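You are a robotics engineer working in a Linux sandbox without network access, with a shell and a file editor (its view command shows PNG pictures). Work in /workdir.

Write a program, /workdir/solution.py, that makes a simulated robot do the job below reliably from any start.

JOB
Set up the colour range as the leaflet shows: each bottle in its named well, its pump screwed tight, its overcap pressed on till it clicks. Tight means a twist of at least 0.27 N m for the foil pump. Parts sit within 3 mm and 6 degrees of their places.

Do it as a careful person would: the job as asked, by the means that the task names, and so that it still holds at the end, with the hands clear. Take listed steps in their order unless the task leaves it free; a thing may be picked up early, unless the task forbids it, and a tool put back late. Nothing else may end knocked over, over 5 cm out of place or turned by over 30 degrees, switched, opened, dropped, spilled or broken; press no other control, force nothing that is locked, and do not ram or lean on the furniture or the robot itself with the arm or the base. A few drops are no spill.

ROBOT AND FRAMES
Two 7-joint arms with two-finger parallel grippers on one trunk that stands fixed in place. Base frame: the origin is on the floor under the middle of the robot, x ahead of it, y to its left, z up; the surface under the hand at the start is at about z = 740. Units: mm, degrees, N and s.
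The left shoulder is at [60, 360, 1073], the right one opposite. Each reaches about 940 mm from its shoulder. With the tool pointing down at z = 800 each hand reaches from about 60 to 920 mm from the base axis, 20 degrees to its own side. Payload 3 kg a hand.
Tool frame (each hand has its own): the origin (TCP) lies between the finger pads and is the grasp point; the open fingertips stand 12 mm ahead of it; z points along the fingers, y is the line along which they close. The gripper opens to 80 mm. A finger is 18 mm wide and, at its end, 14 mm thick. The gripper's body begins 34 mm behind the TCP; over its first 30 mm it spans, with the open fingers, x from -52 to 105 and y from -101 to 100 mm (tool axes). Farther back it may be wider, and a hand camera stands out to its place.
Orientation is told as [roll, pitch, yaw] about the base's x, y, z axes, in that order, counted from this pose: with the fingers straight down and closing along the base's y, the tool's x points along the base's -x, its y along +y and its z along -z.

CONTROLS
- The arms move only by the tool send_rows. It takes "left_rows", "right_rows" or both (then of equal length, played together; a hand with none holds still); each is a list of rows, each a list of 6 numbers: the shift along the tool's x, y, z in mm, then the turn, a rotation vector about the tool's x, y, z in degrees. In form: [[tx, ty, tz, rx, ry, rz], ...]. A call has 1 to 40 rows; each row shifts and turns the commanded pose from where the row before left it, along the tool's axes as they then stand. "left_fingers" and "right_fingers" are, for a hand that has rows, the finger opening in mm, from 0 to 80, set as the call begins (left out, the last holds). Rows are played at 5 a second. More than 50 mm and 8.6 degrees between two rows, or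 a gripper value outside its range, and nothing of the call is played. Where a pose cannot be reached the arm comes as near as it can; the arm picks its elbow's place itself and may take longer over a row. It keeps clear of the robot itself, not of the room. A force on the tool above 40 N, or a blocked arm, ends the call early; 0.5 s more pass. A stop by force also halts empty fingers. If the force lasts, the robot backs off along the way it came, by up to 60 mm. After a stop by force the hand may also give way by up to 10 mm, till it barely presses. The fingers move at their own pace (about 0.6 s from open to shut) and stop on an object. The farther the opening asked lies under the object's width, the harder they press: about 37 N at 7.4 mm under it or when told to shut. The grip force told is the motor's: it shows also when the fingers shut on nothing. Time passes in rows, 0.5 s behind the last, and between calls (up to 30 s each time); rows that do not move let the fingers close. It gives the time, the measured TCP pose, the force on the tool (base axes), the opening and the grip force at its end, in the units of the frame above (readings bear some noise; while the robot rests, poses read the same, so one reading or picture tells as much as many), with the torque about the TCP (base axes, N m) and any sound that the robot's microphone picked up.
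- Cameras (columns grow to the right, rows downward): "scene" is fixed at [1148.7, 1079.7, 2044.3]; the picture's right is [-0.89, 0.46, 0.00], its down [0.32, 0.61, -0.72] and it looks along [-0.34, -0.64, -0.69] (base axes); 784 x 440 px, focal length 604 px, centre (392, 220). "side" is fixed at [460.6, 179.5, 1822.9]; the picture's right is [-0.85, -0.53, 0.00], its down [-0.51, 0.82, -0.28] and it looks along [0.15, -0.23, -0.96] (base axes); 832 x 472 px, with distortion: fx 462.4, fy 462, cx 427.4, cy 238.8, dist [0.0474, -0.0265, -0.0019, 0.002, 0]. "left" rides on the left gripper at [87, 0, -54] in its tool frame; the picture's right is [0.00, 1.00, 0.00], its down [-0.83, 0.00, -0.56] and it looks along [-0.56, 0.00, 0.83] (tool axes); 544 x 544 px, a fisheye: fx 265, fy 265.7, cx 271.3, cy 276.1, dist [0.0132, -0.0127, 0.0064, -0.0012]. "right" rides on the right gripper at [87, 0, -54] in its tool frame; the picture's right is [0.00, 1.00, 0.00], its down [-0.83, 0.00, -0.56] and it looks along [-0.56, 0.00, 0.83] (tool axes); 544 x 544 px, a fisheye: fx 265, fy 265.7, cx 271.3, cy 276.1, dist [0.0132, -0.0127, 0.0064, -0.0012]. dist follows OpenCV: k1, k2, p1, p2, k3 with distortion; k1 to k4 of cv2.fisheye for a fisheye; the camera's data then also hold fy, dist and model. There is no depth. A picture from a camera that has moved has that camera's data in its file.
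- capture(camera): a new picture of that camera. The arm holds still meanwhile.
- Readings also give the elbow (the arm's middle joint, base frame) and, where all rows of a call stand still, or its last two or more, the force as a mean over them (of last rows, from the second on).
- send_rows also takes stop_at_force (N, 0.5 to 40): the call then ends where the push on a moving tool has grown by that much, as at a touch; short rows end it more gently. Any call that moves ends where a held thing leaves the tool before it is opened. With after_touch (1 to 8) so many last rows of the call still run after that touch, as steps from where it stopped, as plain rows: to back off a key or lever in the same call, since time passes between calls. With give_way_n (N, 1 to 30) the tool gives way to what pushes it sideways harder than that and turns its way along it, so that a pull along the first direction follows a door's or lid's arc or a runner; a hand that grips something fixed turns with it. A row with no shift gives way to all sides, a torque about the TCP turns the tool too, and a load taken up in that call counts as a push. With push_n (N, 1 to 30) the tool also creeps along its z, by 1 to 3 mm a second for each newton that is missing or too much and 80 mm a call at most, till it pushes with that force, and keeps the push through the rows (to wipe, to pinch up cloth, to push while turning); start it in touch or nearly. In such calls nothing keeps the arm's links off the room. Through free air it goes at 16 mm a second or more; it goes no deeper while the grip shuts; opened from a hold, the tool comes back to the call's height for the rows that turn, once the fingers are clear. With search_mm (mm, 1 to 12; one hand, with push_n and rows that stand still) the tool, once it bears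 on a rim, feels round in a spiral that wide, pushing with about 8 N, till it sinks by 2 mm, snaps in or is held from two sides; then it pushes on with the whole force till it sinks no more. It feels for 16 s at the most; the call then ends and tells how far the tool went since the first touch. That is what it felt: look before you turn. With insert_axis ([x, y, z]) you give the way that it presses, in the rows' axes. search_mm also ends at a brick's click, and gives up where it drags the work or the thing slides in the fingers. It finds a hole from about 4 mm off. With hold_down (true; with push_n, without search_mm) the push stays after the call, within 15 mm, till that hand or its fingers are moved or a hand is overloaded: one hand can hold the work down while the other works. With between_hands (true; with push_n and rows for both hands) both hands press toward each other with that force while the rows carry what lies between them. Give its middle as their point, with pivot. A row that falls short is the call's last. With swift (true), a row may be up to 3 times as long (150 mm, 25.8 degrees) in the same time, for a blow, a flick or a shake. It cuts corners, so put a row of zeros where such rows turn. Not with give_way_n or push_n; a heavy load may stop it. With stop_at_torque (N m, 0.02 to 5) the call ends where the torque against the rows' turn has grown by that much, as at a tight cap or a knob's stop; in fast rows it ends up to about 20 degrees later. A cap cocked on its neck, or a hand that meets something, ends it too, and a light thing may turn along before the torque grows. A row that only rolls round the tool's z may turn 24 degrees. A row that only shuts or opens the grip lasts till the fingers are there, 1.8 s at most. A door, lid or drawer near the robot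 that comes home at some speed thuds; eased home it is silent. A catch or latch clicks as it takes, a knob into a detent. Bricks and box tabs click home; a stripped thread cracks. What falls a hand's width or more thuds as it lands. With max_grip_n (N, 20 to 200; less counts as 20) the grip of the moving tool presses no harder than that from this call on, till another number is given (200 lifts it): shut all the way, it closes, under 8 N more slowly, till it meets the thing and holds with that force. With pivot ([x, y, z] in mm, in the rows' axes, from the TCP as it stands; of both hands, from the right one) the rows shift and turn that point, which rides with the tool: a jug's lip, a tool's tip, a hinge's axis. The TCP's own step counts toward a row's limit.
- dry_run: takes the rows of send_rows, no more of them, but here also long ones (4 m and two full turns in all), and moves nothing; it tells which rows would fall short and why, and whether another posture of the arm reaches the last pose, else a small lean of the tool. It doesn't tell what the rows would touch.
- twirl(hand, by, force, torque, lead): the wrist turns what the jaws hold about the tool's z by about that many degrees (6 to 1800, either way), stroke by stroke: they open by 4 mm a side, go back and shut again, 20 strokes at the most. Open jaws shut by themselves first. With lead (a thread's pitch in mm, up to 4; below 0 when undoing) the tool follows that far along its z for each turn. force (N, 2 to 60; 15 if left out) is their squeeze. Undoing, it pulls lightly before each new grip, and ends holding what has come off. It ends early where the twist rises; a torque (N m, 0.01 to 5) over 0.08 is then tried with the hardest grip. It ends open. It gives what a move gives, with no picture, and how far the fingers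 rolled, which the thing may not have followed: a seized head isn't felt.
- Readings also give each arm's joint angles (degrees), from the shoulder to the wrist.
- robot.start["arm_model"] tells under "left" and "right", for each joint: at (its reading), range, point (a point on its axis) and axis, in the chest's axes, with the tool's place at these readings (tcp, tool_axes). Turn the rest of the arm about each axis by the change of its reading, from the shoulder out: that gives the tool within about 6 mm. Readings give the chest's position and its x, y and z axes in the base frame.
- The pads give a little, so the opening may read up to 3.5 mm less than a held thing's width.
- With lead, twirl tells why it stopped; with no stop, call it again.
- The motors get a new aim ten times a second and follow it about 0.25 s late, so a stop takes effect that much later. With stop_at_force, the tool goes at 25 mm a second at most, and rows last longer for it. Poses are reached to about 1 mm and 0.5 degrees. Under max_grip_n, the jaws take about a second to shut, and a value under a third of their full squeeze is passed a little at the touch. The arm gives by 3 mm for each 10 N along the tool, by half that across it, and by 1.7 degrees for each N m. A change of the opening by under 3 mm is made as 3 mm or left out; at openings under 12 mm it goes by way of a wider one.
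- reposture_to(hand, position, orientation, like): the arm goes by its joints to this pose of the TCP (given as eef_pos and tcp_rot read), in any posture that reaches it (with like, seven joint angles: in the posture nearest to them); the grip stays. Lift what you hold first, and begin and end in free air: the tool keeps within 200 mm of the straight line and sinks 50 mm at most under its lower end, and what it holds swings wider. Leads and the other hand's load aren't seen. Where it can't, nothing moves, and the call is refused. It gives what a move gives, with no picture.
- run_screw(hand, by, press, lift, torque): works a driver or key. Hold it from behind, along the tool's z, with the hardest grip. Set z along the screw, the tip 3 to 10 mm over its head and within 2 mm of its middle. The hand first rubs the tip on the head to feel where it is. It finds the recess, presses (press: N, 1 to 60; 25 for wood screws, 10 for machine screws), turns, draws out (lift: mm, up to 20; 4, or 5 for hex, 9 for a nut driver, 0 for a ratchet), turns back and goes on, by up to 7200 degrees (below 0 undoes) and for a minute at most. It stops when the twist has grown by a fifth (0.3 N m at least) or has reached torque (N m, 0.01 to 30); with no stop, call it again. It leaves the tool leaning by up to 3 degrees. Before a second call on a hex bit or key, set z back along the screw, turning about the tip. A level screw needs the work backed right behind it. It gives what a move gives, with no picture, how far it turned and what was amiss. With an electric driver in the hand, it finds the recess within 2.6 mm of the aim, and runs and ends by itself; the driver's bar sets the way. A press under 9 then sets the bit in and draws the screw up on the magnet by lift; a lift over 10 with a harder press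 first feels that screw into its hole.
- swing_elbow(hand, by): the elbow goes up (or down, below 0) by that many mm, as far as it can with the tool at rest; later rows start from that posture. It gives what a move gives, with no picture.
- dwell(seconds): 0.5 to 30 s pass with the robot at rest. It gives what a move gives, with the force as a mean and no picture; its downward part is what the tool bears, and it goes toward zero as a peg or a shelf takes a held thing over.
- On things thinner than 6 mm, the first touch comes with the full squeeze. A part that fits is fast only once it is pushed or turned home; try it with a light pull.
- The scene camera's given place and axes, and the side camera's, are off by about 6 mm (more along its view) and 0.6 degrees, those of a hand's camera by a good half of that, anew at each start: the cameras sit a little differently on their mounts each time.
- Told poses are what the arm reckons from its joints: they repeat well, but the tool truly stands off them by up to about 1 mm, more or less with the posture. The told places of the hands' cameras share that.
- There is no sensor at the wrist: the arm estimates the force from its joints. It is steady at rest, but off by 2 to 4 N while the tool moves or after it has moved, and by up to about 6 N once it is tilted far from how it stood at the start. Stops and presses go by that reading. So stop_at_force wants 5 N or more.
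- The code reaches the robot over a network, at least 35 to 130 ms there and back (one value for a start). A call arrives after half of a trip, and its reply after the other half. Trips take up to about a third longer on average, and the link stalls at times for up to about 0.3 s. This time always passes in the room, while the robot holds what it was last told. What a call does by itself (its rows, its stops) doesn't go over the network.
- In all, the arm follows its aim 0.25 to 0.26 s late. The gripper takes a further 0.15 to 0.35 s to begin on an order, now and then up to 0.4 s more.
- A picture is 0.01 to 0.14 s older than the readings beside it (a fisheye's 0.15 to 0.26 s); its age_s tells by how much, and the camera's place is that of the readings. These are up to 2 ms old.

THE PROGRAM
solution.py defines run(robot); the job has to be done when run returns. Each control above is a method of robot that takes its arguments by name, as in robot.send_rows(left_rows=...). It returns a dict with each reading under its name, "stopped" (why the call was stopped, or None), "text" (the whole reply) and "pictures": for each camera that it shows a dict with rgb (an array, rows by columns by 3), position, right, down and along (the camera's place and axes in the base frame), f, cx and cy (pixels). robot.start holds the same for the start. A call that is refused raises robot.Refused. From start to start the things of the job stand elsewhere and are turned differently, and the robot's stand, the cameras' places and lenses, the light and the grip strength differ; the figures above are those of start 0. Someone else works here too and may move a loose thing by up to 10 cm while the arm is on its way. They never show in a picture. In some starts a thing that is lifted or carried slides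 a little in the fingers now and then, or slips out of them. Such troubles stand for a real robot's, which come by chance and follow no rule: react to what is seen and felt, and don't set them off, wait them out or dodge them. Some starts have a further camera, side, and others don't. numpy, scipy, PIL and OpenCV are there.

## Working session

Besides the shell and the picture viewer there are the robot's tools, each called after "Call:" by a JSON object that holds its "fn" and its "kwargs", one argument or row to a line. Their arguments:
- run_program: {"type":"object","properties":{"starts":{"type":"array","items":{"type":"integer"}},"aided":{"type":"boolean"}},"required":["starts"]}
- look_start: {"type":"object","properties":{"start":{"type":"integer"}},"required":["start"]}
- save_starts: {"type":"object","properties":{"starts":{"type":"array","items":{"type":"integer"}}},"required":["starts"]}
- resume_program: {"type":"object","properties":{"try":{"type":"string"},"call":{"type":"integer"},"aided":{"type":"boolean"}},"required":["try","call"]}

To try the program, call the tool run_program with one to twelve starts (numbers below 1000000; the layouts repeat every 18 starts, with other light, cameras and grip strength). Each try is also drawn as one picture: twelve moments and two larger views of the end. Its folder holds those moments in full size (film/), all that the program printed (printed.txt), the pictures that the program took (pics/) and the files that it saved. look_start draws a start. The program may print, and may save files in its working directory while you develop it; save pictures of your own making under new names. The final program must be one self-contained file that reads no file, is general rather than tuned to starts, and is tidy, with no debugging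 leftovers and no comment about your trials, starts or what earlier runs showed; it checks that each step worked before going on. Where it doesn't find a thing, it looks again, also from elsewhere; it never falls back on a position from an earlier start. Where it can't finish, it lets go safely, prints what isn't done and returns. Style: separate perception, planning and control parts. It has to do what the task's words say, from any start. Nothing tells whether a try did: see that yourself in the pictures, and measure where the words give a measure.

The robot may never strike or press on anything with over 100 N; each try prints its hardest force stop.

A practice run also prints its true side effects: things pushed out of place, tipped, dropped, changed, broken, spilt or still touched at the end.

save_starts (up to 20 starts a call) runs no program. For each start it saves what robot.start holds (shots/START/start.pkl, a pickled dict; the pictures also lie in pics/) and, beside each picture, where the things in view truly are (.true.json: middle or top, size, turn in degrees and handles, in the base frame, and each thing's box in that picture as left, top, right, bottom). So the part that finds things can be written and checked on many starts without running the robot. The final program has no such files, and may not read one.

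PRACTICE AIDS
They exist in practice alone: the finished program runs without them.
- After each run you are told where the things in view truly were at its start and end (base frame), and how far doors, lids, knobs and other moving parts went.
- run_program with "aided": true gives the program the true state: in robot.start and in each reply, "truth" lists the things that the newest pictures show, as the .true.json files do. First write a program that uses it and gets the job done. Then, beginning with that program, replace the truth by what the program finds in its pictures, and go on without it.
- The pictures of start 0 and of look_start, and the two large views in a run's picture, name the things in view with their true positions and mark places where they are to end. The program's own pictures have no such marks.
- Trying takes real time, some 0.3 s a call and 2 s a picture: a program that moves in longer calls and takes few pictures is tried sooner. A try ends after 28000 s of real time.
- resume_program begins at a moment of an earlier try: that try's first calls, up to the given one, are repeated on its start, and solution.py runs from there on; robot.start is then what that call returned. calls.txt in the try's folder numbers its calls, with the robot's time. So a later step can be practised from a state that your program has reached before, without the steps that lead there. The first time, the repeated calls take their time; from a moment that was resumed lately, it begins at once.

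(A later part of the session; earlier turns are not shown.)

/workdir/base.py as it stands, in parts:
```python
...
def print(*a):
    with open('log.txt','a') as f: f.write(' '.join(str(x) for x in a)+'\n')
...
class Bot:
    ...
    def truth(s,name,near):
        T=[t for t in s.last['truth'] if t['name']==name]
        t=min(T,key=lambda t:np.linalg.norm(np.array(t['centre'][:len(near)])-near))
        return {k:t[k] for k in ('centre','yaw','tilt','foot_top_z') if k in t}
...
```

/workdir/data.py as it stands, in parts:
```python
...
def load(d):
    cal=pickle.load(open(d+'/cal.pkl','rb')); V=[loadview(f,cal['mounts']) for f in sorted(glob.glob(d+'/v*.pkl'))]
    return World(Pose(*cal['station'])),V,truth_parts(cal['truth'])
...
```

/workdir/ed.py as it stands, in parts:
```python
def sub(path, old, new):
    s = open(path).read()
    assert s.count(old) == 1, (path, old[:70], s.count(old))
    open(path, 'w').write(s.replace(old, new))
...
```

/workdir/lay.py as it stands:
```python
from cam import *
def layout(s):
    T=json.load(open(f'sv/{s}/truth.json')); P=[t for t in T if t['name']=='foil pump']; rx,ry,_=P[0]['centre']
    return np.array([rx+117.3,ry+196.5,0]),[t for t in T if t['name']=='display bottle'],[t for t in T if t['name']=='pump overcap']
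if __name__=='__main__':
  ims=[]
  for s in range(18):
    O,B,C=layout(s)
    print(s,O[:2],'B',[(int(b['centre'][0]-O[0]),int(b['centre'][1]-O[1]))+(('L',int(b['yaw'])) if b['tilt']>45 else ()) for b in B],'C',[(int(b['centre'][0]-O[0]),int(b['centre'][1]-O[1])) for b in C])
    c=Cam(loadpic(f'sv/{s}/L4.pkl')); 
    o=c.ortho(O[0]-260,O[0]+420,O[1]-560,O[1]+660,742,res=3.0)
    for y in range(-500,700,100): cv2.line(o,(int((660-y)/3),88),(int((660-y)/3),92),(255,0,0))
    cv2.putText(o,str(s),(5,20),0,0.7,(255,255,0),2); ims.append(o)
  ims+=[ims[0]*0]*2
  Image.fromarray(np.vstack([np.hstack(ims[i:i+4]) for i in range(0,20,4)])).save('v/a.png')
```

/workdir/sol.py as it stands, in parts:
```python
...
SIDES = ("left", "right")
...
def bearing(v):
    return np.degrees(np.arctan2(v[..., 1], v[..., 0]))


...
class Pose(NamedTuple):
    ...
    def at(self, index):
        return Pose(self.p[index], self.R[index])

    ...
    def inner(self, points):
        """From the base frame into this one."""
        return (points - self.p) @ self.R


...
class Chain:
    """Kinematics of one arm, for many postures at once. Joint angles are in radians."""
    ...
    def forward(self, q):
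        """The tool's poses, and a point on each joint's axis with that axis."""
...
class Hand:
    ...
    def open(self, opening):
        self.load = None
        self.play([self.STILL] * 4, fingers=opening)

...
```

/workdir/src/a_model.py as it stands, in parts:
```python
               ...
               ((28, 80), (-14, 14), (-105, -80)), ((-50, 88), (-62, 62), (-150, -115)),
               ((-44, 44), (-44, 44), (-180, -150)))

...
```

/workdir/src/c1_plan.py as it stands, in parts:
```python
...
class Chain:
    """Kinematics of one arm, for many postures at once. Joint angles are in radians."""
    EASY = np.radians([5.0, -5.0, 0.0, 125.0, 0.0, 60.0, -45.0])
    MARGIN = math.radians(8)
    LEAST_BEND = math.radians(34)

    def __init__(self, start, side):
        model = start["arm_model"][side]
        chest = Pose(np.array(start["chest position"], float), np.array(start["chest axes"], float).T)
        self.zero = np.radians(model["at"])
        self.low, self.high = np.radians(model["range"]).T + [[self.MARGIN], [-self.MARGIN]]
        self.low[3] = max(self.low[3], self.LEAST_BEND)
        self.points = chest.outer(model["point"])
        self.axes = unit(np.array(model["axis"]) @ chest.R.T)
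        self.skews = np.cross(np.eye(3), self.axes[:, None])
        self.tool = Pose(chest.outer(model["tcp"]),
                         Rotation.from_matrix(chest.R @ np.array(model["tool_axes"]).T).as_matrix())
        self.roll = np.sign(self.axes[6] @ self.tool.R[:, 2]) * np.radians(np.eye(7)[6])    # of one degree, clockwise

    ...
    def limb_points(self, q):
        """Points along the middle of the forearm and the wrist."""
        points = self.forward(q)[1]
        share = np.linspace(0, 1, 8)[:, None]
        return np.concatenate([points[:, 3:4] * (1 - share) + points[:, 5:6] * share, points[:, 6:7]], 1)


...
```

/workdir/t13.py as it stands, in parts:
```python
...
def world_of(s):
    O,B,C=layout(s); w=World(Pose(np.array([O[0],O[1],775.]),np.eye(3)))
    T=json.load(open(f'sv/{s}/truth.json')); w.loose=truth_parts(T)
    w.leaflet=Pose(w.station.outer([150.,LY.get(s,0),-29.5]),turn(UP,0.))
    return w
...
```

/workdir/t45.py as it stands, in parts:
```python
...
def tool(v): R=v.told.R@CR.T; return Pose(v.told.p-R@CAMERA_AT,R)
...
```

```bash
cd /workdir && cp -r src src_v7 && cat > t47.py <<'E'
from data import *
np.set_printoptions(precision=1,suppress=True,linewidth=200)
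st=pickle.load(open('shots/0/start.pkl','rb'))
for side in SIDES:
    ch=Chain(st,side); q=np.radians(st[side+'_joint angles'])[None]; tool,P,A=ch.forward(q); tool=tool.at(0)
    print(side, np.degrees(q)); print(np.c_[P[0]-tool.p, A[0]])
E
python t47.py; python t46.py
```

```text
left [[ 17.4 -12.1   6.2 125.5   1.4  66.4  22.9]]
[[-446.1  198.7  -42.1    0.     0.    -1. ]
 [-446.1  198.7  -42.1    0.3    1.     0. ]
 [-509.3  218.5  266.9    0.2   -0.1   -1. ]
 [-435.5  186.1  284.1    0.4    0.9    0. ]
 [ -81.5   34.3  206.8   -0.8    0.4    0.4]
 [ -81.5   34.3  206.8    0.4    0.9    0. ]
 [  -0.2    0.   100.    -0.     0.     1. ]]
right [[  5.8  -8.8   5.6 118.5   0.9  70.1  10.9]]
[[-500.6 -104.1  -66.1    0.     0.     1. ]
 [-500.6 -104.1  -66.1   -0.1    1.     0. ]
 [-548.7 -109.   246.2   -0.2   -0.     1. ]
 [-468.9  -92.7  258.7   -0.2    1.    -0. ]
 [ -87.   -16.9  206.7    0.9    0.2   -0.3]
 [ -87.   -16.9  206.7   -0.2    1.    -0. ]
 [  -0.3   -0.   100.     0.     0.    -1. ]]
12
```

View /workdir/v/a.png

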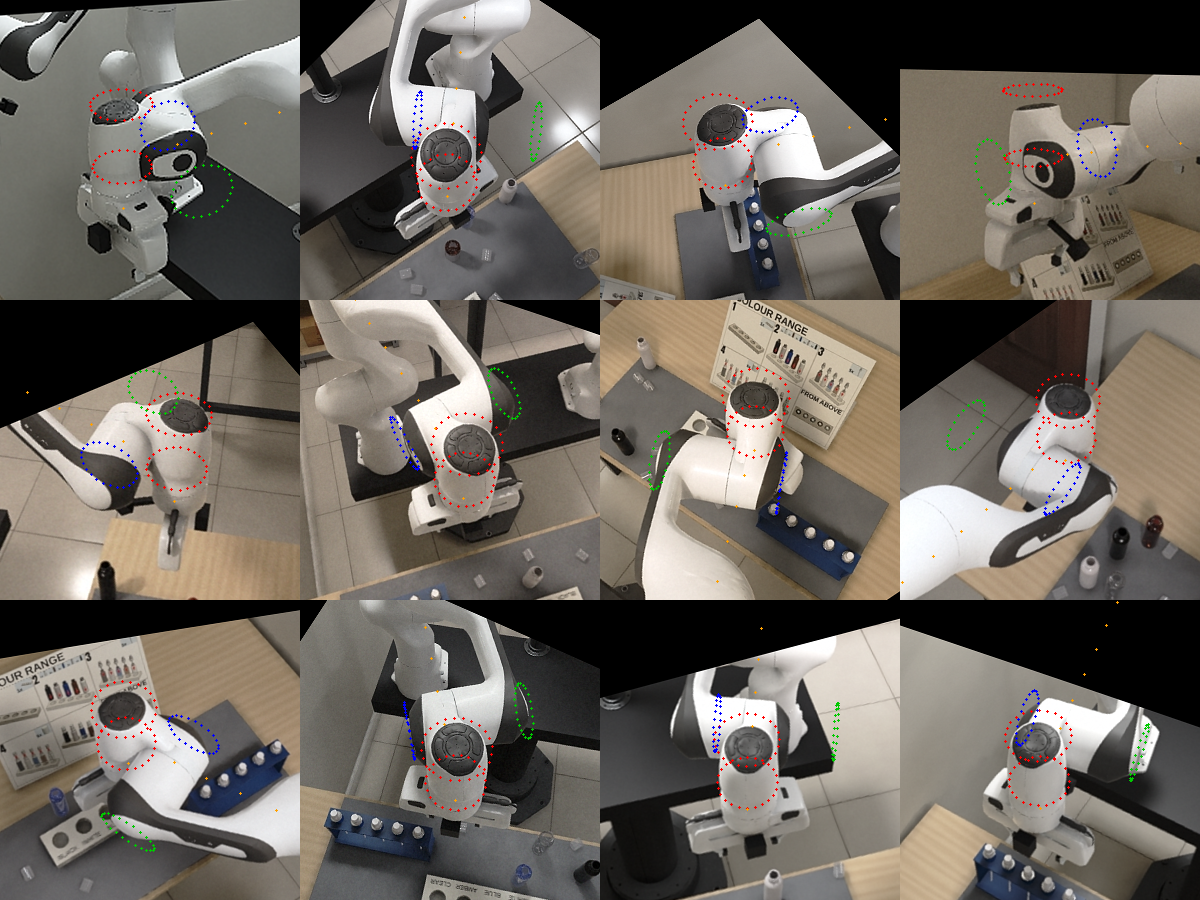

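```bash
cd /workdir && ls runs/036_start1018 runs/036_start1018/film; cat runs/036_start1018/printed.txt | head -30; grep -n "def climb" -A22 src/*.py | cut -d- -f3- | head -40; grep -n "def at_rest" -A18 src/*.py | cut -d- -f3-; cat dev/log.py dev/drop.py
```

```text
runs/036_start1018:
calls.txt
film
film.png
pics
printed.txt
solution.py

runs/036_start1018/film:
00_0s.png
01_39s.png
02_75s.png
03_152s.png
04_214s.png
05_302s.png
06_425s.png
07_590s.png
08_767s.png
09_946s.png
10_1113s.png
11_1242s.png
the amber bottle slipped out of the left hand; trying anew
no bottle can be brought to the amber well; trying anew
no bottle can be brought to the amber well; trying anew
no bottle can be brought to the amber well; trying anew
no bottle can be brought to the amber well; trying anew
no bottle can be brought to the amber well; trying anew
Not done: the amber well has no bottle.
src/b2_parts.py:64:def climb(score, start, spans, rounds=4, count=5):
    """The best point of ever finer grids round the start, and its score."""
    best, spans = np.array(start, float), np.array(spans, float)
    for _ in range(rounds):
        points = best + grid(*(np.linspace(-span, span, count if span else 1) for span in spans))
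        scores = score(points)
        best, spans = points[scores.argmax()], spans * 0.55
    return best, scores.max()


def resting(world, shape, lying, places):
    """Feet and axes of parts at rest; each row of places is the middle's x and y, and the axis's bearing.

    A lying part bridges the ground's steps: it bears on one point before its point of balance and on one behind it.
    """
    middles = np.c_[places[:, :2], np.zeros(len(places))]
    if not lying:
        return middles + world.ground(middles)[:, None] * UP, np.tile(UP, (len(places), 1))
    axes, balance = heading(places[:, 2]), np.mean(shape.widest[:2])
    bearers = [np.linspace((a + 2, ra), (b - 2, rb), 2 + 4 * (b - a > 50)) for a, b, ra, rb in shape.sections]
    along, radius = np.vstack(bearers + [[(balance - 1, shape.radius), (balance + 1, shape.radius)]]).T
    heights = world.ground(middles[:, None] + (along[:, None] - shape.top / 2) * axes[:, None]) + radius
    rear, front = np.nonzero((along[:, None] < balance) & (along > balance))
src/b2_parts.py:94:def at_rest(world, shape, lying, place):
    (foot,), (axis,) = resting(world, shape, lying, np.array([place], float))
    return Part(shape, foot, axis)


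def peaks(scores, size, count):
    """Indices of the highest local maxima."""
    tops = np.argwhere(scores == ndimage.maximum_filter(scores, size))
    return tops[np.argsort(-scores[tuple(tops.T)])[:count]]


def candidates(world, shape, lying, views, area):
    """Rough places (x, y, bearing) within an area of the station where the views suggest such a part."""
    cell = 3.5
    xs, ys = np.arange(area.x0, area.x1, cell), np.arange(area.y0, area.y1, cell)
    local = grid(xs, ys, [0])
    spots = world.station.outer(local)
    free = TABLE.holds(local) & ~WALLS[0].holds(local, 35) & ~RACK.holds(local) & ~world.under_leaflet(spots)
    for part in world.parts:


# ---------------- development aids (not part of the final file)
import pickle, json, time, traceback, builtins, functools
from PIL import Image
np.set_printoptions(precision=1, suppress=True, linewidth=220)
def log(*a):
    with open('log.txt', 'a') as f: f.write(' '.join(str(x) for x in a) + '\n')
DEV = {'n': 0, 'calls': 0, 'truth': None, 'stack': []}
SH = {'display bottle': BOTTLE, 'foil pump': PUMP, 'pump overcap': CAP}
def r1(x): return np.round(np.asarray(x, float), 1).tolist()
def near_truth(point, shape=None, T=None):
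    T = [t for t in (T or DEV['truth'] or []) if t['name'] in SH and shape in (None, SH[t['name']])]
    return min(T, key=lambda t: np.linalg.norm(np.array(t['centre']) - point), default=None)
def centre(part): return part.point((part.shape.top + part.shape.bottom) / 2 - 7 * (part.shape is PUMP))
def versus(part):
    t = near_truth(centre(part), part.shape)
    return '' if t is None else f"true-err {r1(centre(part) - t['centre'])} tilt {t['tilt']} yaw {t['yaw']}"
_call = Link.call
def _logged(self, control, **kw):
    r = _call(self, control, **kw); DEV['calls'] += 1
    DEV['truth'] = r.get('truth') or DEV['truth']
    side = kw.get('hand') or ('left' if 'left_rows' in kw else 'right' if 'right_rows' in kw else None)
    known = ('time', 'left_', 'right_', 'chest', 'left j', 'right j')
    extra = [x[:150] for x in r['text'].split('\n') if x and not x.startswith(known + ('stops so far',))]
    if side:
        opts = {k.split('_')[-1]: v for k, v in kw.items() if not k.endswith('rows') and k not in ('hand', 'position', 'orientation', 'like')}
        hand = DEV['job'].arms.hands[side]; more = ''
        if hand.load is not None: more = versus(hand.load.carried_by(hand.pose))
        elif 'screw' in DEV['stack'] and DEV['truth']:
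            p, b = near_truth(hand.pose.p - 55 * UP, PUMP), near_truth(hand.pose.p - 65 * UP, BOTTLE)
            if p and b: more = f"pump {p['centre']} bottle {b['centre'][:2]} yaw {b['yaw']} tilt {b['tilt']} rel {(b['yaw'] - p['yaw']) % 360}"
        log('  ', DEV['calls'], side[0], control if control != 'send_rows' else len(kw[side + '_rows']), opts or '', 't', r['time'], 'p', r[side + '_eef_pos'], 'r', np.array(r[side + '_tcp_rot']).round(), 'q7', round(r[side + '_joint angles'][6]),
            'F', r[side + '_ft_force'], 'Tz', r[side + '_torque'][2], 'w', r[side + '_width'], 'g', r[side + '_grip_force'], more, extra or '')
    elif extra: log('  ', DEV['calls'], control, extra)
    return r
Link.call = _logged
def _saved(self):
    if DEV['n'] >= DEV.get('budget', 330): raise KeyError('picture budget spent')
    self.rest(); r = self.link.robot.capture(camera=self.side); p = r['pictures'][self.side]; DEV['n'] += 1; DEV['calls'] += 1
    DEV['truth'] = r.get('truth') or DEV['truth']; job = DEV['job']
    rec = {k: v for k, v in p.items() if k != 'rgb'}
    rec.update(side=self.side, tool=tuple(self.pose), width=self.width, truth=DEV['truth'], mounts=job.eyes.mounts, station=job.world and tuple(job.world.station),
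               load=self.load and (self.load.shape.name, self.load.foot, self.load.axis), tag=tuple(DEV['stack']), call=DEV['calls'],
               parts=job.world and [(q.shape.name, q.foot.copy(), q.axis.copy(), q.colour) for q in job.world.parts])
    pickle.dump(rec, open(f"v{DEV['n']:03d}.pkl", 'wb')); Image.fromarray(p['rgb']).save(f"v{DEV['n']:03d}.png")
    log('   pic', DEV['n'], self.side)
    return p
Hand.picture = _saved
_can = Hand.can_follow
def _can_logged(self, path, last):
    ok = _can(self, path, last); DEV['calls'] += 1
    if not ok: log('   dry run falls short', self.side, r1(last.p))
    return ok
Hand.can_follow = _can_logged
def brief(x):
    if isinstance(x, Part): return f"{x}@{r1(x.middle)}ax{np.round(x.axis, 2).tolist()}"
    if isinstance(x, Transfer):
        g = x.grip.held; return f"T({brief(x.part)} -> {r1(x.goal.middle)} {x.pick.side} phi {np.degrees(np.arctan2(g.axis[0], -g.axis[2])) if abs(g.axis[1]) < .5 else 999:.0f} cost {x.cost:.1f})"
    if isinstance(x, Well): return x.name
    if isinstance(x, Shape): return x.name
    if isinstance(x, Exception): return repr(x)
    return ''
def traced(cls, *names):
    for name in names:
        def wrap(f, name=name):
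            @functools.wraps(f)
            def g(self, *a, **k):
                log('>' * (len(DEV['stack']) + 1), name, *filter(None, map(brief, a))); DEV['stack'].append(name)
                try: return f(self, *a, **k)
                finally: DEV['stack'].pop()
            return g
        setattr(cls, name, wrap(getattr(cls, name)))
traced(Job, 'stand_bottle', 'fit_pump', 'fit_cap', 'lay_aside')
traced(Skills, 'pick', 'put_down', 'insert', 'work_in', 'let_stand', 'screw', 'press')
traced(Eyes, 'survey', 'orient', 'search_near', 'inspect')
_note = Eyes.note
def _noted(self, *a):
    DEV['stack'].append('note')
    try: return _note(self, *a)
    finally: DEV['stack'].pop()
Eyes.note = _noted
traced(Handling, 'refuge')
_stack = refit_stack
def refit_stack(well, views, others, floor):
    s, q = _stack(well, views, others, floor); b = well.parts[0]
    log('   stack', well.name, len(well.parts), 'moved', r1(s[:2]), 'q %.2f' % q, versus(replace(b, foot=b.foot + s))); return s, q
_held = refit_held
def refit_held(held, views):
    h, g = _held(held, views); tool = views[-1].tool
    log('   held', held.shape.name, 'gain %.2f' % g, 'moved', r1(centre(h) - centre(held)), 'swung %.1f' % angle_between(h.axis, held.axis), 'before', versus(held.carried_by(tool)), 'after', versus(h.carried_by(tool))[:28]); return h, g
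_fit = Eyes.fit
def _fit_logged(self, part, views, reach):
    t = _fit(self, part, views, reach); f = t.part
    if t.proof > 0.02 or DEV['stack'][-1:] != ['note']: log('   refit', brief(f), 'moved', r1(f.middle - part.middle), 'q %.2f proof %.2f' % (t.certainty, t.proof), versus(f))
    return t
Eyes.fit = _fit_logged
_find = find_parts
def find_parts(world, shape, lying, views, area):
    found = _find(world, shape, lying, views, area); log('   find', shape.name, lying, len(views), [(r1(t.part.middle[:2]), round(float(t.proof), 2)) for t in distinct(found)[:world.missing(shape) + 2]]); return found
_open = foot_is_open
def foot_is_open(cap, views):
    v = _open(cap, views); t = near_truth(cap.middle, CAP)
    log('   vote %.2f' % v, len(views), '' if t is None else 'truth says %+d' % -np.sign(heading(t['yaw']) @ cap.axis)); return v
def print(*a):
    builtins.print(*a); log('!!', *a)
    if 'slipped' in str(a[0]) or 'not where' in str(a[0]): DEV['report'] = True
    if str(a[0]).startswith('Cannot go on'): log(traceback.format_exc())
_elbow = Planner.elbow_up
def _elbow_logged(self, side, pose, now):
    q = _elbow(self, side, pose, now)
    if q is not None: log('   elbow_up', side, np.degrees(now).round(), '->', np.degrees(q).round())
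    return q
Planner.elbow_up = _elbow_logged
_leaf = locate_leaflet
def locate_leaflet(station, views):
    l = _leaf(station, views); log('   station', r1(station.p), 'leaflet', l and (r1(station.inner(l.p)), r1(bearing(l.R[:, 0])))); return l
_above = Arms.go_above
def _above_logged(self, stop, opening=None):
    h = _above(self, stop, opening); log('   above', h.side, 'q', np.degrees(h.joints).round(), 'elbow', h._reading('elbow'), 'cost %.1f' % stop.cost); return h
Arms.go_above = _above_logged
_init = Job.__init__
def _init_logged(self, robot): DEV['job'] = self; DEV['truth'] = robot.start.get('truth'); _init(self, robot)
Job.__init__ = _init_logged
_run = run
def run(robot):
    t0 = time.time()
    try: _run(robot)
    except Exception: log(traceback.format_exc()); builtins.print('crashed', traceback.format_exc()[-300:])
    log('end; real', round(time.time() - t0), 'pics', DEV['n'], 'calls', DEV['calls'])
_near = Eyes.search_near
def _near_logged(self, point):
    try: return _near(self, point)
    finally:
        for t in DEV['truth'] or []:
            if t['name'] in SH and all(np.linalg.norm(centre(p) - t['centre']) > 6 for p in self.world.parts if p.shape is SH[t['name']]):
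                log('!! UNFOUND', t['name'], t['centre'], 'local', r1(self.world.station.inner(np.array(t['centre']))), 'tilt', t['tilt'], 'yaw', t['yaw'], t['foot_top_z'])
Eyes.search_near = _near_logged
_add = World.add
def _add_logged(self, part):
    if 'survey' not in DEV['stack']: log('!! found', brief(part), 'local', r1(self.station.inner(part.middle)), versus(part))
    return _add(self, part)
World.add = _add_logged


# ---------------- fault injection: lets parts fall on their way, to practise finding them again
DEV['budget'] = 520
_play, _pick_plain = Hand.play, Skills.pick
def _pick_drop(self, transfer):
    rng = DEV.setdefault('rng', np.random.default_rng(int(abs(self.arms.link.robot.start['left_eef_pos'][0]) * 10)))
    done = DEV.setdefault('dropped', Counter()); shape = transfer.part.shape
    DEV['drop'] = None
    if rng.random() < 0.45 and done[shape] < (2 if shape is CAP else 3):
        DEV['drop'] = int(rng.integers(3, 27)); done[shape] += 1
    return _pick_plain(self, transfer)
Skills.pick = _pick_drop
def _play_drop(self, rows, fingers=None, **options):
    if self.load is not None and DEV.get('drop') is not None and not options:
        k = DEV['drop']
        if k < len(rows):
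            DEV['drop'] = None
            if k: _play(self, rows[:k], fingers)
            log('!! INJECT', self.load.shape.name, r1(DEV['job'].world.station.inner(self.load.carried_by(self.pose).middle)))
            _play(self, rows[k:k + 3] + [self.STILL], self.width + 14)
            raise Trouble('slipped (injected)')
        DEV['drop'] -= len(rows)
    return _play(self, rows, fingers, **options)
Hand.play = _play_drop
```

View /workdir/runs/036_start1018/film.png

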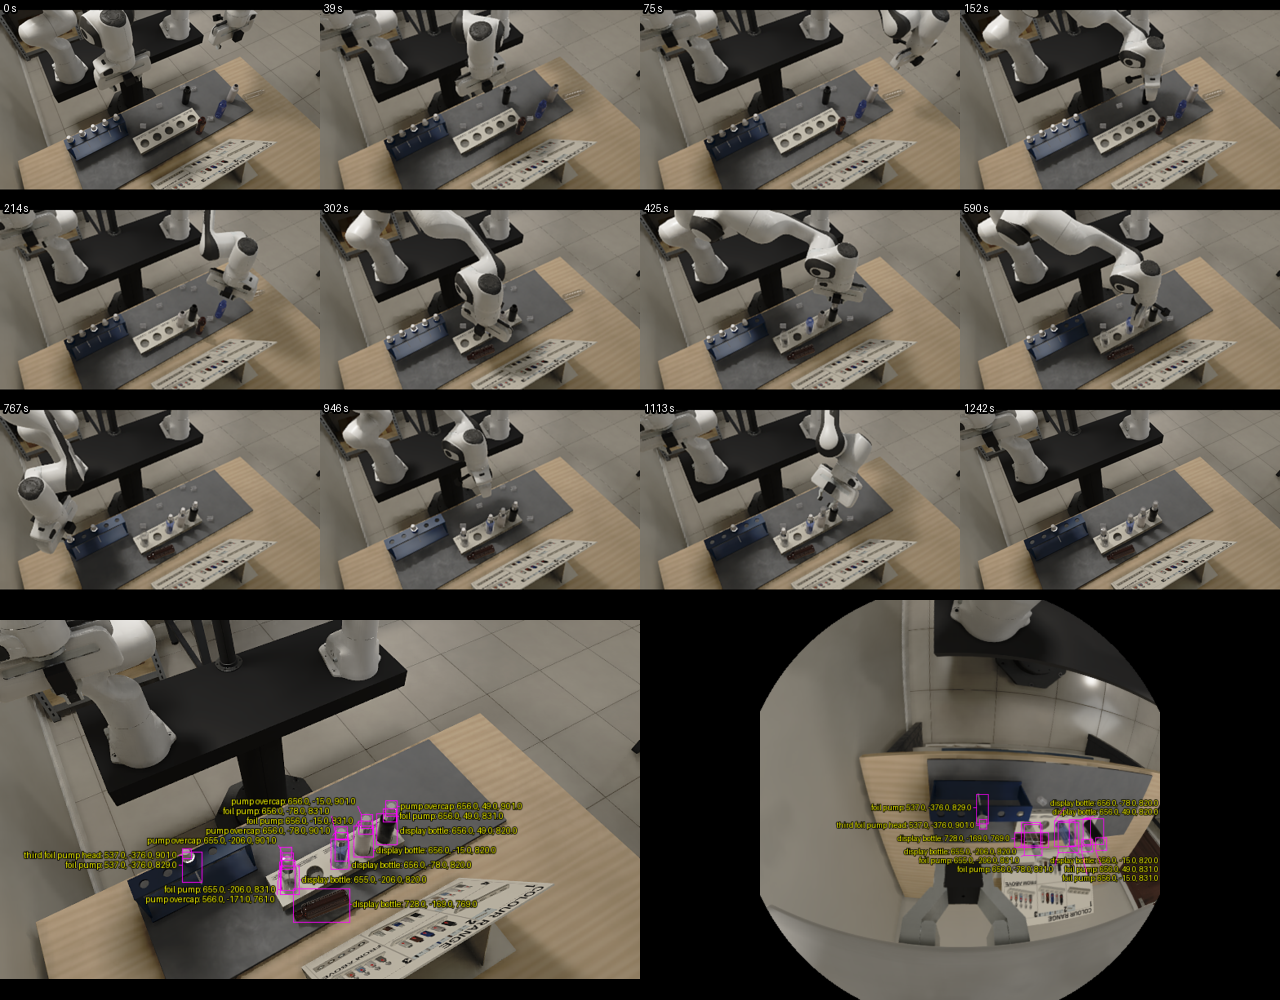

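```bash
cd /workdir && python - <<'E'
from ed import *
sub('src/a_model.py',"((-44, 44), (-44, 44), (-180, -150)))","((-44, 44), (-44, 44), (-292, -150)))")
sub('src/c1_plan.py','''        self.roll = np.sign''','''        self.bulge = self.BULGE * (1 if side == "right" else -1)
        self.roll = np.sign''')
sub('src/c1_plan.py','''    LEAST_BEND = math.radians(34)
''','''    LEAST_BEND = math.radians(34)
    BULGE = 70.0    # of the forearm toward the robot's middle, where it meets the wrist
''')
sub('src/c1_plan.py','''        points = self.forward(q)[1]
        share = np.linspace(0, 1, 8)[:, None]
        return np.concatenate([points[:, 3:4] * (1 - share) + points[:, 5:6] * share, points[:, 6:7]], 1)''','''        _, points, axes = self.forward(q)
        forearm = np.linspace(points[:, 3], points[:, 5], 8, axis=1)
        return np.concatenate([forearm, forearm[:, 4:] + self.bulge * axes[:, 5:6], points[:, 6:7]], 1)''')
E
cat build.py; python build.py >/dev/null; (python jobsim.py 0 1 2 3 4 5 6 7 8 > j1.txt 2>&1 &) ; python jobsim.py 9 10 11 12 13 14 15 16 17 > j2.txt 2>&1; sleep 30; cat j1.txt j2.txt | sed -E 's/\[[^]]*\]//g' | cut -c1-220
```

```text
import sys,glob
def source(extra=()):
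    return ''.join(open(f).read() for f in sorted(glob.glob('/workdir/src/*.py'))+list(extra))
if __name__=='__main__':
    s=source(sys.argv[1:]); compile(s,'solution.py','exec'); open('/workdir/solution.py','w').write(s); open('/workdir/sol.py','w').write(source())
    print(len(s.split('\n')),'lines')
Traceback (most recent call last):
  File "/workdir/jobsim.py", line 47, in <module>
    OUT.clear(); t0=time.time(); f=Fake(); job=Job(f); w=t13.world_of(s)
                                                         ~~~~~~~~~~~~^^^
  File "/workdir/t13.py", line 6, in world_of
    O,B,C=layout(s); w=World(Pose(np.array(,O,775.]),np.eye(3)))
          ~~~~~~^^^
  File "/workdir/lay.py", line 3, in layout
    T=json.load(open(f'sv/{s}/truth.json')); P==='foil pump']; rx,ry,_=P
                ~~~~^^^^^^^^^^^^^^^^^^^^^^
FileNotFoundError:  No such file or directory: 'sv/0/truth.json'
Traceback (most recent call last):
  File "/workdir/jobsim.py", line 47, in <module>
    OUT.clear(); t0=time.time(); f=Fake(); job=Job(f); w=t13.world_of(s)
                                                         ~~~~~~~~~~~~^^^
  File "/workdir/t13.py", line 6, in world_of
    O,B,C=layout(s); w=World(Pose(np.array(,O,775.]),np.eye(3)))
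          ~~~~~~^^^
  File "/workdir/lay.py", line 3, in layout
    T=json.load(open(f'sv/{s}/truth.json')); P==='foil pump']; rx,ry,_=P
                ~~~~^^^^^^^^^^^^^^^^^^^^^^
FileNotFoundError:  No such file or directory: 'sv/9/truth.json'
```

```bash
cd /workdir && cat t13.py | head -40; python - <<'E'
import pickle,numpy as np,sys
sys.argv=sys.argv[:1]
import t13
from sol import *
L=pickle.load(open('leaflets.pkl','rb'))
for s in range(18):
    w=t13.world_of(s); l=L[s]
    print(s,w.station.p.round(), None if l is None else (w.station.inner(l[0]).round(), round(float(bearing(l[1][:,0])))))
E
```

```text
from data import *
from lay import layout
import json,sys
start=pickle.load(open('shots/0/start.pkl','rb'))
def world_of(s):
    O,B,C=layout(s); w=World(Pose(np.array([O[0],O[1],775.]),np.eye(3)))
    T=json.load(open(f'sv/{s}/truth.json')); w.loose=truth_parts(T)
    w.leaflet=Pose(w.station.outer([150.,LY.get(s,0),-29.5]),turn(UP,0.))
    return w
LY={}
def show(t):
    if t is None: return 'none'
    g=t.grip.held; return f"{t.pick.side[0]} phi {np.degrees(np.arctan2(g.axis[0],-g.axis[2])) if abs(g.axis[1])<.5 else 999:.0f} cost {t.cost:.1f} pick {t.pick.cost:.1f}"
if __name__=='__main__':
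  pl=Planner(start)
  for s in map(int,sys.argv[1:]):
    w=world_of(s); H=Handling(pl,w); t0=time.time()
    final=[p for well in w.wells for p in well.finished()]; R=Relief(w,final)
    print('layout',s,w.station.p[:2],'cap pick costs in final',[round(float(H.pick_cost(c,R)),1) for c in w.all_loose(CAP)])
    out=[]
    for b in w.all_loose(BOTTLE):
        well=w.wells[WELL_NAMES.index(b.colour)]; r=Relief(w,[p for p in w.parts if p is not b]); out.append(show(H.transfer(b,[well.seat(BOTTLE)],r,r)))
    print('  B',out); out=[]
    for i,well in enumerate(w.wells):
        p=w.all_loose(PUMP)[i]; r=Relief(w,[q for q in final+w.all_loose(PUMP) if q is not p and q.shape is not CAP and not(q.shape is PUMP and np.linalg.norm((q.foot-well.floor)[:2])<5)])
        out.append(show(H.transfer(p,[well.finished()[1]],r,r)))
    print('  P',out); out=[]
    for i,well in enumerate(w.wells):
        r2=Relief(w,[q for q in final if q.shape is BOTTLE or np.linalg.norm((q.foot-well.floor)[:2])>5])
        out.append([round(float(t.cost),1) if t else None for t in (H.transfer(c,[well.finished()[2]],Relief(w,final+[q for q in w.all_loose(CAP) if q is not c]),r2) for c in w.all_loose(CAP))])
    print('  C',out,round(time.time()-t0))Traceback (most recent call last):
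  File "<stdin>", line 7, in <module>
  File "/workdir/t13.py", line 6, in world_of
    O,B,C=layout(s); w=World(Pose(np.array([O[0],O[1],775.]),np.eye(3)))
          ~~~~~~^^^
  File "/workdir/lay.py", line 3, in layout
    T=json.load(open(f'sv/{s}/truth.json')); P=[t for t in T if t['name']=='foil pump']; rx,ry,_=P[0]['centre']
                ~~~~^^^^^^^^^^^^^^^^^^^^^^
FileNotFoundError: [Errno 2] No such file or directory: 'sv/0/truth.json'
```

```bash
cd /workdir && ls; ls -la sv | head; cat lay.py; ls runs | cut -d_ -f1 | uniq -c; ls shots | head -50 | tr '\n' ' '; ls shots/0 shots/0/pics; df -h . | tail -1; grep -n "def truth_parts" -A16 data.py
```

```text
base.py
build.py
cam.py
caprows.pkl
crops.py
data.py
dev
e1.py
ed.py
ex1.py
ex10.py
ex11.py
ex12.py
ex2.py
ex3.py
ex4.py
ex5.py
ex6.py
ex7.py
ex8.py
ex9.py
fit0.py
j1.txt
j2.txt
jobsim.py
kin.py
lay.py
leaf.py
leaflets.pkl
meas.py
mont.py
o1.txt
o2.txt
pics
prof.py
runs
scr.py
scr2.py
scr3.py
shots
sol.py
solution.py
src
src_v1
src_v2
src_v3
src_v4
src_v5
src_v6
src_v7
start0
sv
t1.py
t10.py
t11.py
t12.py
t13.py
t14.py
t15.py
t16.py
t17.py
t18.py
t19.py
t2.py
t20.py
t21.py
t22.py
t23.py
t24.py
t25.py
t26.py
t27.py
t28.py
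t29.py
t3.py
t30.py
t31.py
t32.py
t33.py
t34.py
t35.py
t36.py
t37.py
t38.py
t39.py
t4.py
t40.py
t41.py
t42.py
t43.py
t44.py
t45.py
t46.py
t47.py
t5.py
t6.py
t7.py
t8.py
t9.py
t_kin.py
truth.py
v
vg.py
total 72
drwxr-xr-x  2 agent agent  4096 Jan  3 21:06 .
drwxr-xr-x 17 agent agent  4096 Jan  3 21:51 ..
-rw-r--r--  1 agent agent 28856 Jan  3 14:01 pf0.npy
-rw-r--r--  1 agent agent 29576 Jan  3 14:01 pf1.npy
from cam import *
def layout(s):
    T=json.load(open(f'sv/{s}/truth.json')); P=[t for t in T if t['name']=='foil pump']; rx,ry,_=P[0]['centre']
    return np.array([rx+117.3,ry+196.5,0]),[t for t in T if t['name']=='display bottle'],[t for t in T if t['name']=='pump overcap']
if __name__=='__main__':
  ims=[]
  for s in range(18):
    O,B,C=layout(s)
    print(s,O[:2],'B',[(int(b['centre'][0]-O[0]),int(b['centre'][1]-O[1]))+(('L',int(b['yaw'])) if b['tilt']>45 else ()) for b in B],'C',[(int(b['centre'][0]-O[0]),int(b['centre'][1]-O[1])) for b in C])
    c=Cam(loadpic(f'sv/{s}/L4.pkl')); 
    o=c.ortho(O[0]-260,O[0]+420,O[1]-560,O[1]+660,742,res=3.0)
    for y in range(-500,700,100): cv2.line(o,(int((660-y)/3),88),(int((660-y)/3),92),(255,0,0))
    cv2.putText(o,str(s),(5,20),0,0.7,(255,255,0),2); ims.append(o)
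  ims+=[ims[0]*0]*2
  Image.fromarray(np.vstack([np.hstack(ims[i:i+4]) for i in range(0,20,4)])).save('v/a.png')
      1 002
      9 003
      9 004
      2 005
      1 006
      1 007
      1 008
      1 009
      1 010
      1 011
      1 012
      1 013
      1 014
      1 015
      1 016
      1 017
      1 018
      9 019
      1 020
      1 021
      1 022
      1 023
      1 024
      1 025
      1 026
      1 027
      3 028
      1 029
     12 030
      6 031
     12 032
     12 033
      6 034
      4 035
     12 036
0 1 10 11 12 13 14 15 16 17 2 3 4 5 6 7 8 9 shots/0:
pics
start.pkl

shots/0/pics:
000_left.json
000_left.png
000_left.true.json
000_right.json
000_right.png
000_right.true.json
000_scene.json
000_scene.png
000_scene.true.json
000_side.json
000_side.png
000_side.true.json
/dev/vda        252G  5.9G   76G   8% /
6:def truth_parts(T):
7-    out=[];nb=0
8-    for t in T:
9-        shape=SH.get(t['name'])
10-        if shape is None: continue
11-        c=np.array(t['centre'],float)+[0,0,.5]; axis=UP.copy() if t['tilt']<45 else -heading(t['yaw']) if shape is CAP else heading(90.*round(t['yaw']/90)%180*-1+90+(t['yaw']+45)%90-45)
12-        out.append(Part(shape,c-axis*(-36 if shape is PUMP else shape.top/2),axis))
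13-        if shape is BOTTLE: out[-1].colour=WELL_NAMES[nb%5]; nb+=1
14-    return out
15-def loadview(f,mounts=None):
16-    r=pickle.load(open(f,'rb')); r['rgb']=np.array(Image.open(f[:-4]+'.png')); v=View(r,Pose(*r['tool']),r['width'])
17-    v.pose=v.mounted((mounts or r['mounts'])[r['side']]); v.rec=r; v.tag=r['tag']; v.side=r['side']; return v
18-def load(d):
19-    cal=pickle.load(open(d+'/cal.pkl','rb')); V=[loadview(f,cal['mounts']) for f in sorted(glob.glob(d+'/v*.pkl'))]
20-    return World(Pose(*cal['station'])),V,truth_parts(cal['truth'])
21-def crop(v,P,half=26,n=130,up=None):
22-    """virtual pinhole view looking at P; half-width in mm at P"""
```

```bash
cd /workdir && head -c 700 shots/0/pics/000_scene.true.json; echo; python - <<'E'
import json,glob,pickle
from collections import Counter
for s in range(18):
    best={}
    for f in glob.glob(f'shots/{s}/pics/*.true.json'):
        T=json.load(open(f)); T=T if isinstance(T,list) else T.get('things')
        for t in T: best.setdefault((t['name'],tuple(t.get('centre') or t.get('top') or ())),t)
    c=Counter(k[0] for k in best); print(s,c['display bottle'],c['foil pump'],c['pump overcap'],end=' | ')
E
```

```text
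{"time_s": 0.0, "things": [{"name": "display bottle", "centre": [633.0, -92.0, 812.0], "size": [38.0, 38.0, 125.0], "yaw": -48.0, "tilt": 0, "foot_top_z": [750.0, 875.0], "box": [355, 208, 369, 245]}, {"name": "display bottle", "centre": [827.0, 231.0, 812.0], "size": [38.0, 38.0, 125.0], "yaw": 168.0, "tilt": 0, "foot_top_z": [750.0, 875.0], "box": [340, 312, 357, 351]}, {"name": "display bottle", "centre": [614.0, 64.0, 812.0], "size": [38.0, 38.0, 125.0], "yaw": 41.0, "tilt": 0, "foot_top_z": [750.0, 875.0], "box": [386, 239, 399, 277]}, {"name": "display bottle", "centre": [628.0, 195.0, 812.0], "size": [38.0, 38.0, 125.0], "yaw": -173.0, "tilt": 0, "foot_top_z": [750.0, 875.0], "box": [
0 5 5 5 | 1 5 5 5 | 2 5 5 5 | 3 5 5 5 | 4 5 5 5 | 5 5 5 5 | 6 5 5 5 | 7 5 5 5 | 8 5 5 5 | 9 5 5 5 | 10 5 5 5 | 11 5 5 5 | 12 5 5 5 | 13 5 5 5 | 14 5 5 5 | 15 5 5 5 | 16 5 5 5 | 17 5 5 5 | 
```

```bash
cd /workdir && python - <<'E'
import json,glob,os
for s in range(18):
    Ts=[json.load(open(f))['things'] for f in glob.glob(f'shots/{s}/pics/*.true.json')]
    out=[]
    for name in ('display bottle','foil pump','pump overcap'):
        L=sorted(([t for t in T if t['name']==name] for T in Ts),key=lambda l:-len(l)); l=L[0]
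        for M in L[1:]:
            l=l+[t for t in M if all(t['centre']!=u['centre'] for u in l)]
        if name=='foil pump': l.sort(key=lambda t:-t['centre'][1])
        out+=l
    os.makedirs(f'sv/{s}',exist_ok=True); json.dump(out,open(f'sv/{s}/truth.json','w'))
E
export OMP_NUM_THREADS=1 OPENBLAS_NUM_THREADS=1; (python jobsim.py 0 1 2 3 4 5 6 7 8 > j1.txt 2>&1 &) ; python jobsim.py 9 10 11 12 13 14 15 16 17 > j2.txt 2>&1; sleep 30; cat j1.txt j2.txt | sed -E 's/\[[^]]*\]//g' | cut -c1-220
```

```text
0 o* b b b b b p p p p RP p RP o RP o o o o* o RP !!The colour range is set up. rows 2713 calls 387 bad 0 t 26
1 b b b b b* b RP p p RP p p p RP o o o o o* o RP !!The colour range is set up. rows 2910 calls 394 bad 0 t 25
2 o* b b b b b p p p p RP p o RP o RP o o o !!The colour range is set up. rows 2651 calls 376 bad 0 t 20
3 b b b b b p p p RP p p RP o o RP o* o o RP o* o !!The colour range is set up. rows 2670 calls 388 bad 0 t 32
4 b b b b b p p p RP p p o o o* o o* o RP o* o !!The colour range is set up. rows 2805 calls 396 bad 0 t 37
5 b b b b* b b RP RP p p RP p p p o o RP o o o* o !!The colour range is set up. rows 2917 calls 392 bad 0 t 25
6 b b b b b p p RP p p p RP o o o RP o o !!The colour range is set up. rows 2626 calls 367 bad 0 t 17
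7 o* b b b b b p p p p RP p o o o* o RP o* o o* o RP !!The colour range is set up. rows 2966 calls 412 bad 0 t 46
8 b* o* o* b b b b b p p p RP p p RP o o o o o !!The colour range is set up. rows 2838 calls 404 bad 0 t 31
9 o* b b b b b p p RP p p p o o o o o* o !!The colour range is set up. rows 2678 calls 389 bad 0 t 30
10 b b b b b p p RP p p p o o o RP o o* o RP !!The colour range is set up. rows 2686 calls 376 bad 0 t 23
11 b b b b b p p p p RP p o o o* o o* o RP o !!The colour range is set up. rows 2651 calls 390 bad 0 t 32
12 b b b b b p p p RP p p o o RP o RP o o !!The colour range is set up. rows 2696 calls 369 bad 0 t 18
13 b b b b b p p p RP p p RP o RP o o o* o o* o RP !!The colour range is set up. rows 2674 calls 388 bad 0 t 33
14 o* b b b b b* b p p p p RP p o RP o RP o o RP o !!The colour range is set up. rows 2770 calls 392 bad 0 t 24
15 b b b b RP b p p p RP p p o RP o o o o RP !!The colour range is set up. rows 2732 calls 371 bad 0 t 16
16 b b b b b* b p p p RP p p o o* o RP o* o RP o* o RP o* o RP !!The colour range is set up. rows 3101 calls 424 bad 0 t 46
17 b b b b b p p RP p p p RP o RP o RP o RP o* o RP o* o RP !!The colour range is set up. rows 2759 calls 387 bad 0 t 32
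```

```bash
cd /workdir && python - <<'E'
import pickle,numpy as np,sys
sys.argv=sys.argv[:1]
import t13
from sol import *
L=pickle.load(open('leaflets.pkl','rb'))
for s in range(18):
    w=t13.world_of(s); l=L[s]
    print(s,w.station.p.round(), None if l is None else (w.station.inner(l[0]).round(), round(float(bearing(l[1][:,0])))))
E
cat runs/03[0-5]*/log.txt | grep '!! found' | sed -E 's/!! found ([a-z ]+)@[^a]*ax(\[[^]]*\]) local (\[[^]]*\]).*/\1 \2 \3/' > found.txt; wc -l found.txt
```

```text
0 [754. -30. 775.] (array([148.,  44., -30.]), -1)
1 [ 754. -130.  775.] None
2 [754. -30. 775.] (array([160.,   6., -30.]), -4)
3 [ 604. -130.  775.] (array([182., -15., -30.]), -11)
4 [654. -30. 775.] None
5 [704. -30. 775.] (array([168.,  21., -30.]), -6)
6 [704. -80. 775.] (array([156., -19., -30.]), -5)
7 [604. -30. 775.] (array([148., -98., -30.]), 2)
8 [604.  20. 775.] None
9 [ 654. -130.  775.] (array([146., -54., -30.]), 3)
10 [654. -80. 775.] (array([166.,  20., -30.]), -2)
11 [604. -30. 775.] None
12 [654. -30. 775.] (array([147.,  -9., -30.]), 0)
13 [ 604. -130.  775.] (array([166., -55., -30.]), -5)
14 [604. -30. 775.] (array([165., -16., -30.]), -1)
15 [704. -30. 775.] None
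16 [654. -30. 775.] (array([131., -22., -30.]), -1)
17 [ 554. -130.  775.] (array([ 159., -112.,  -30.]), -2)
118 found.txt
```

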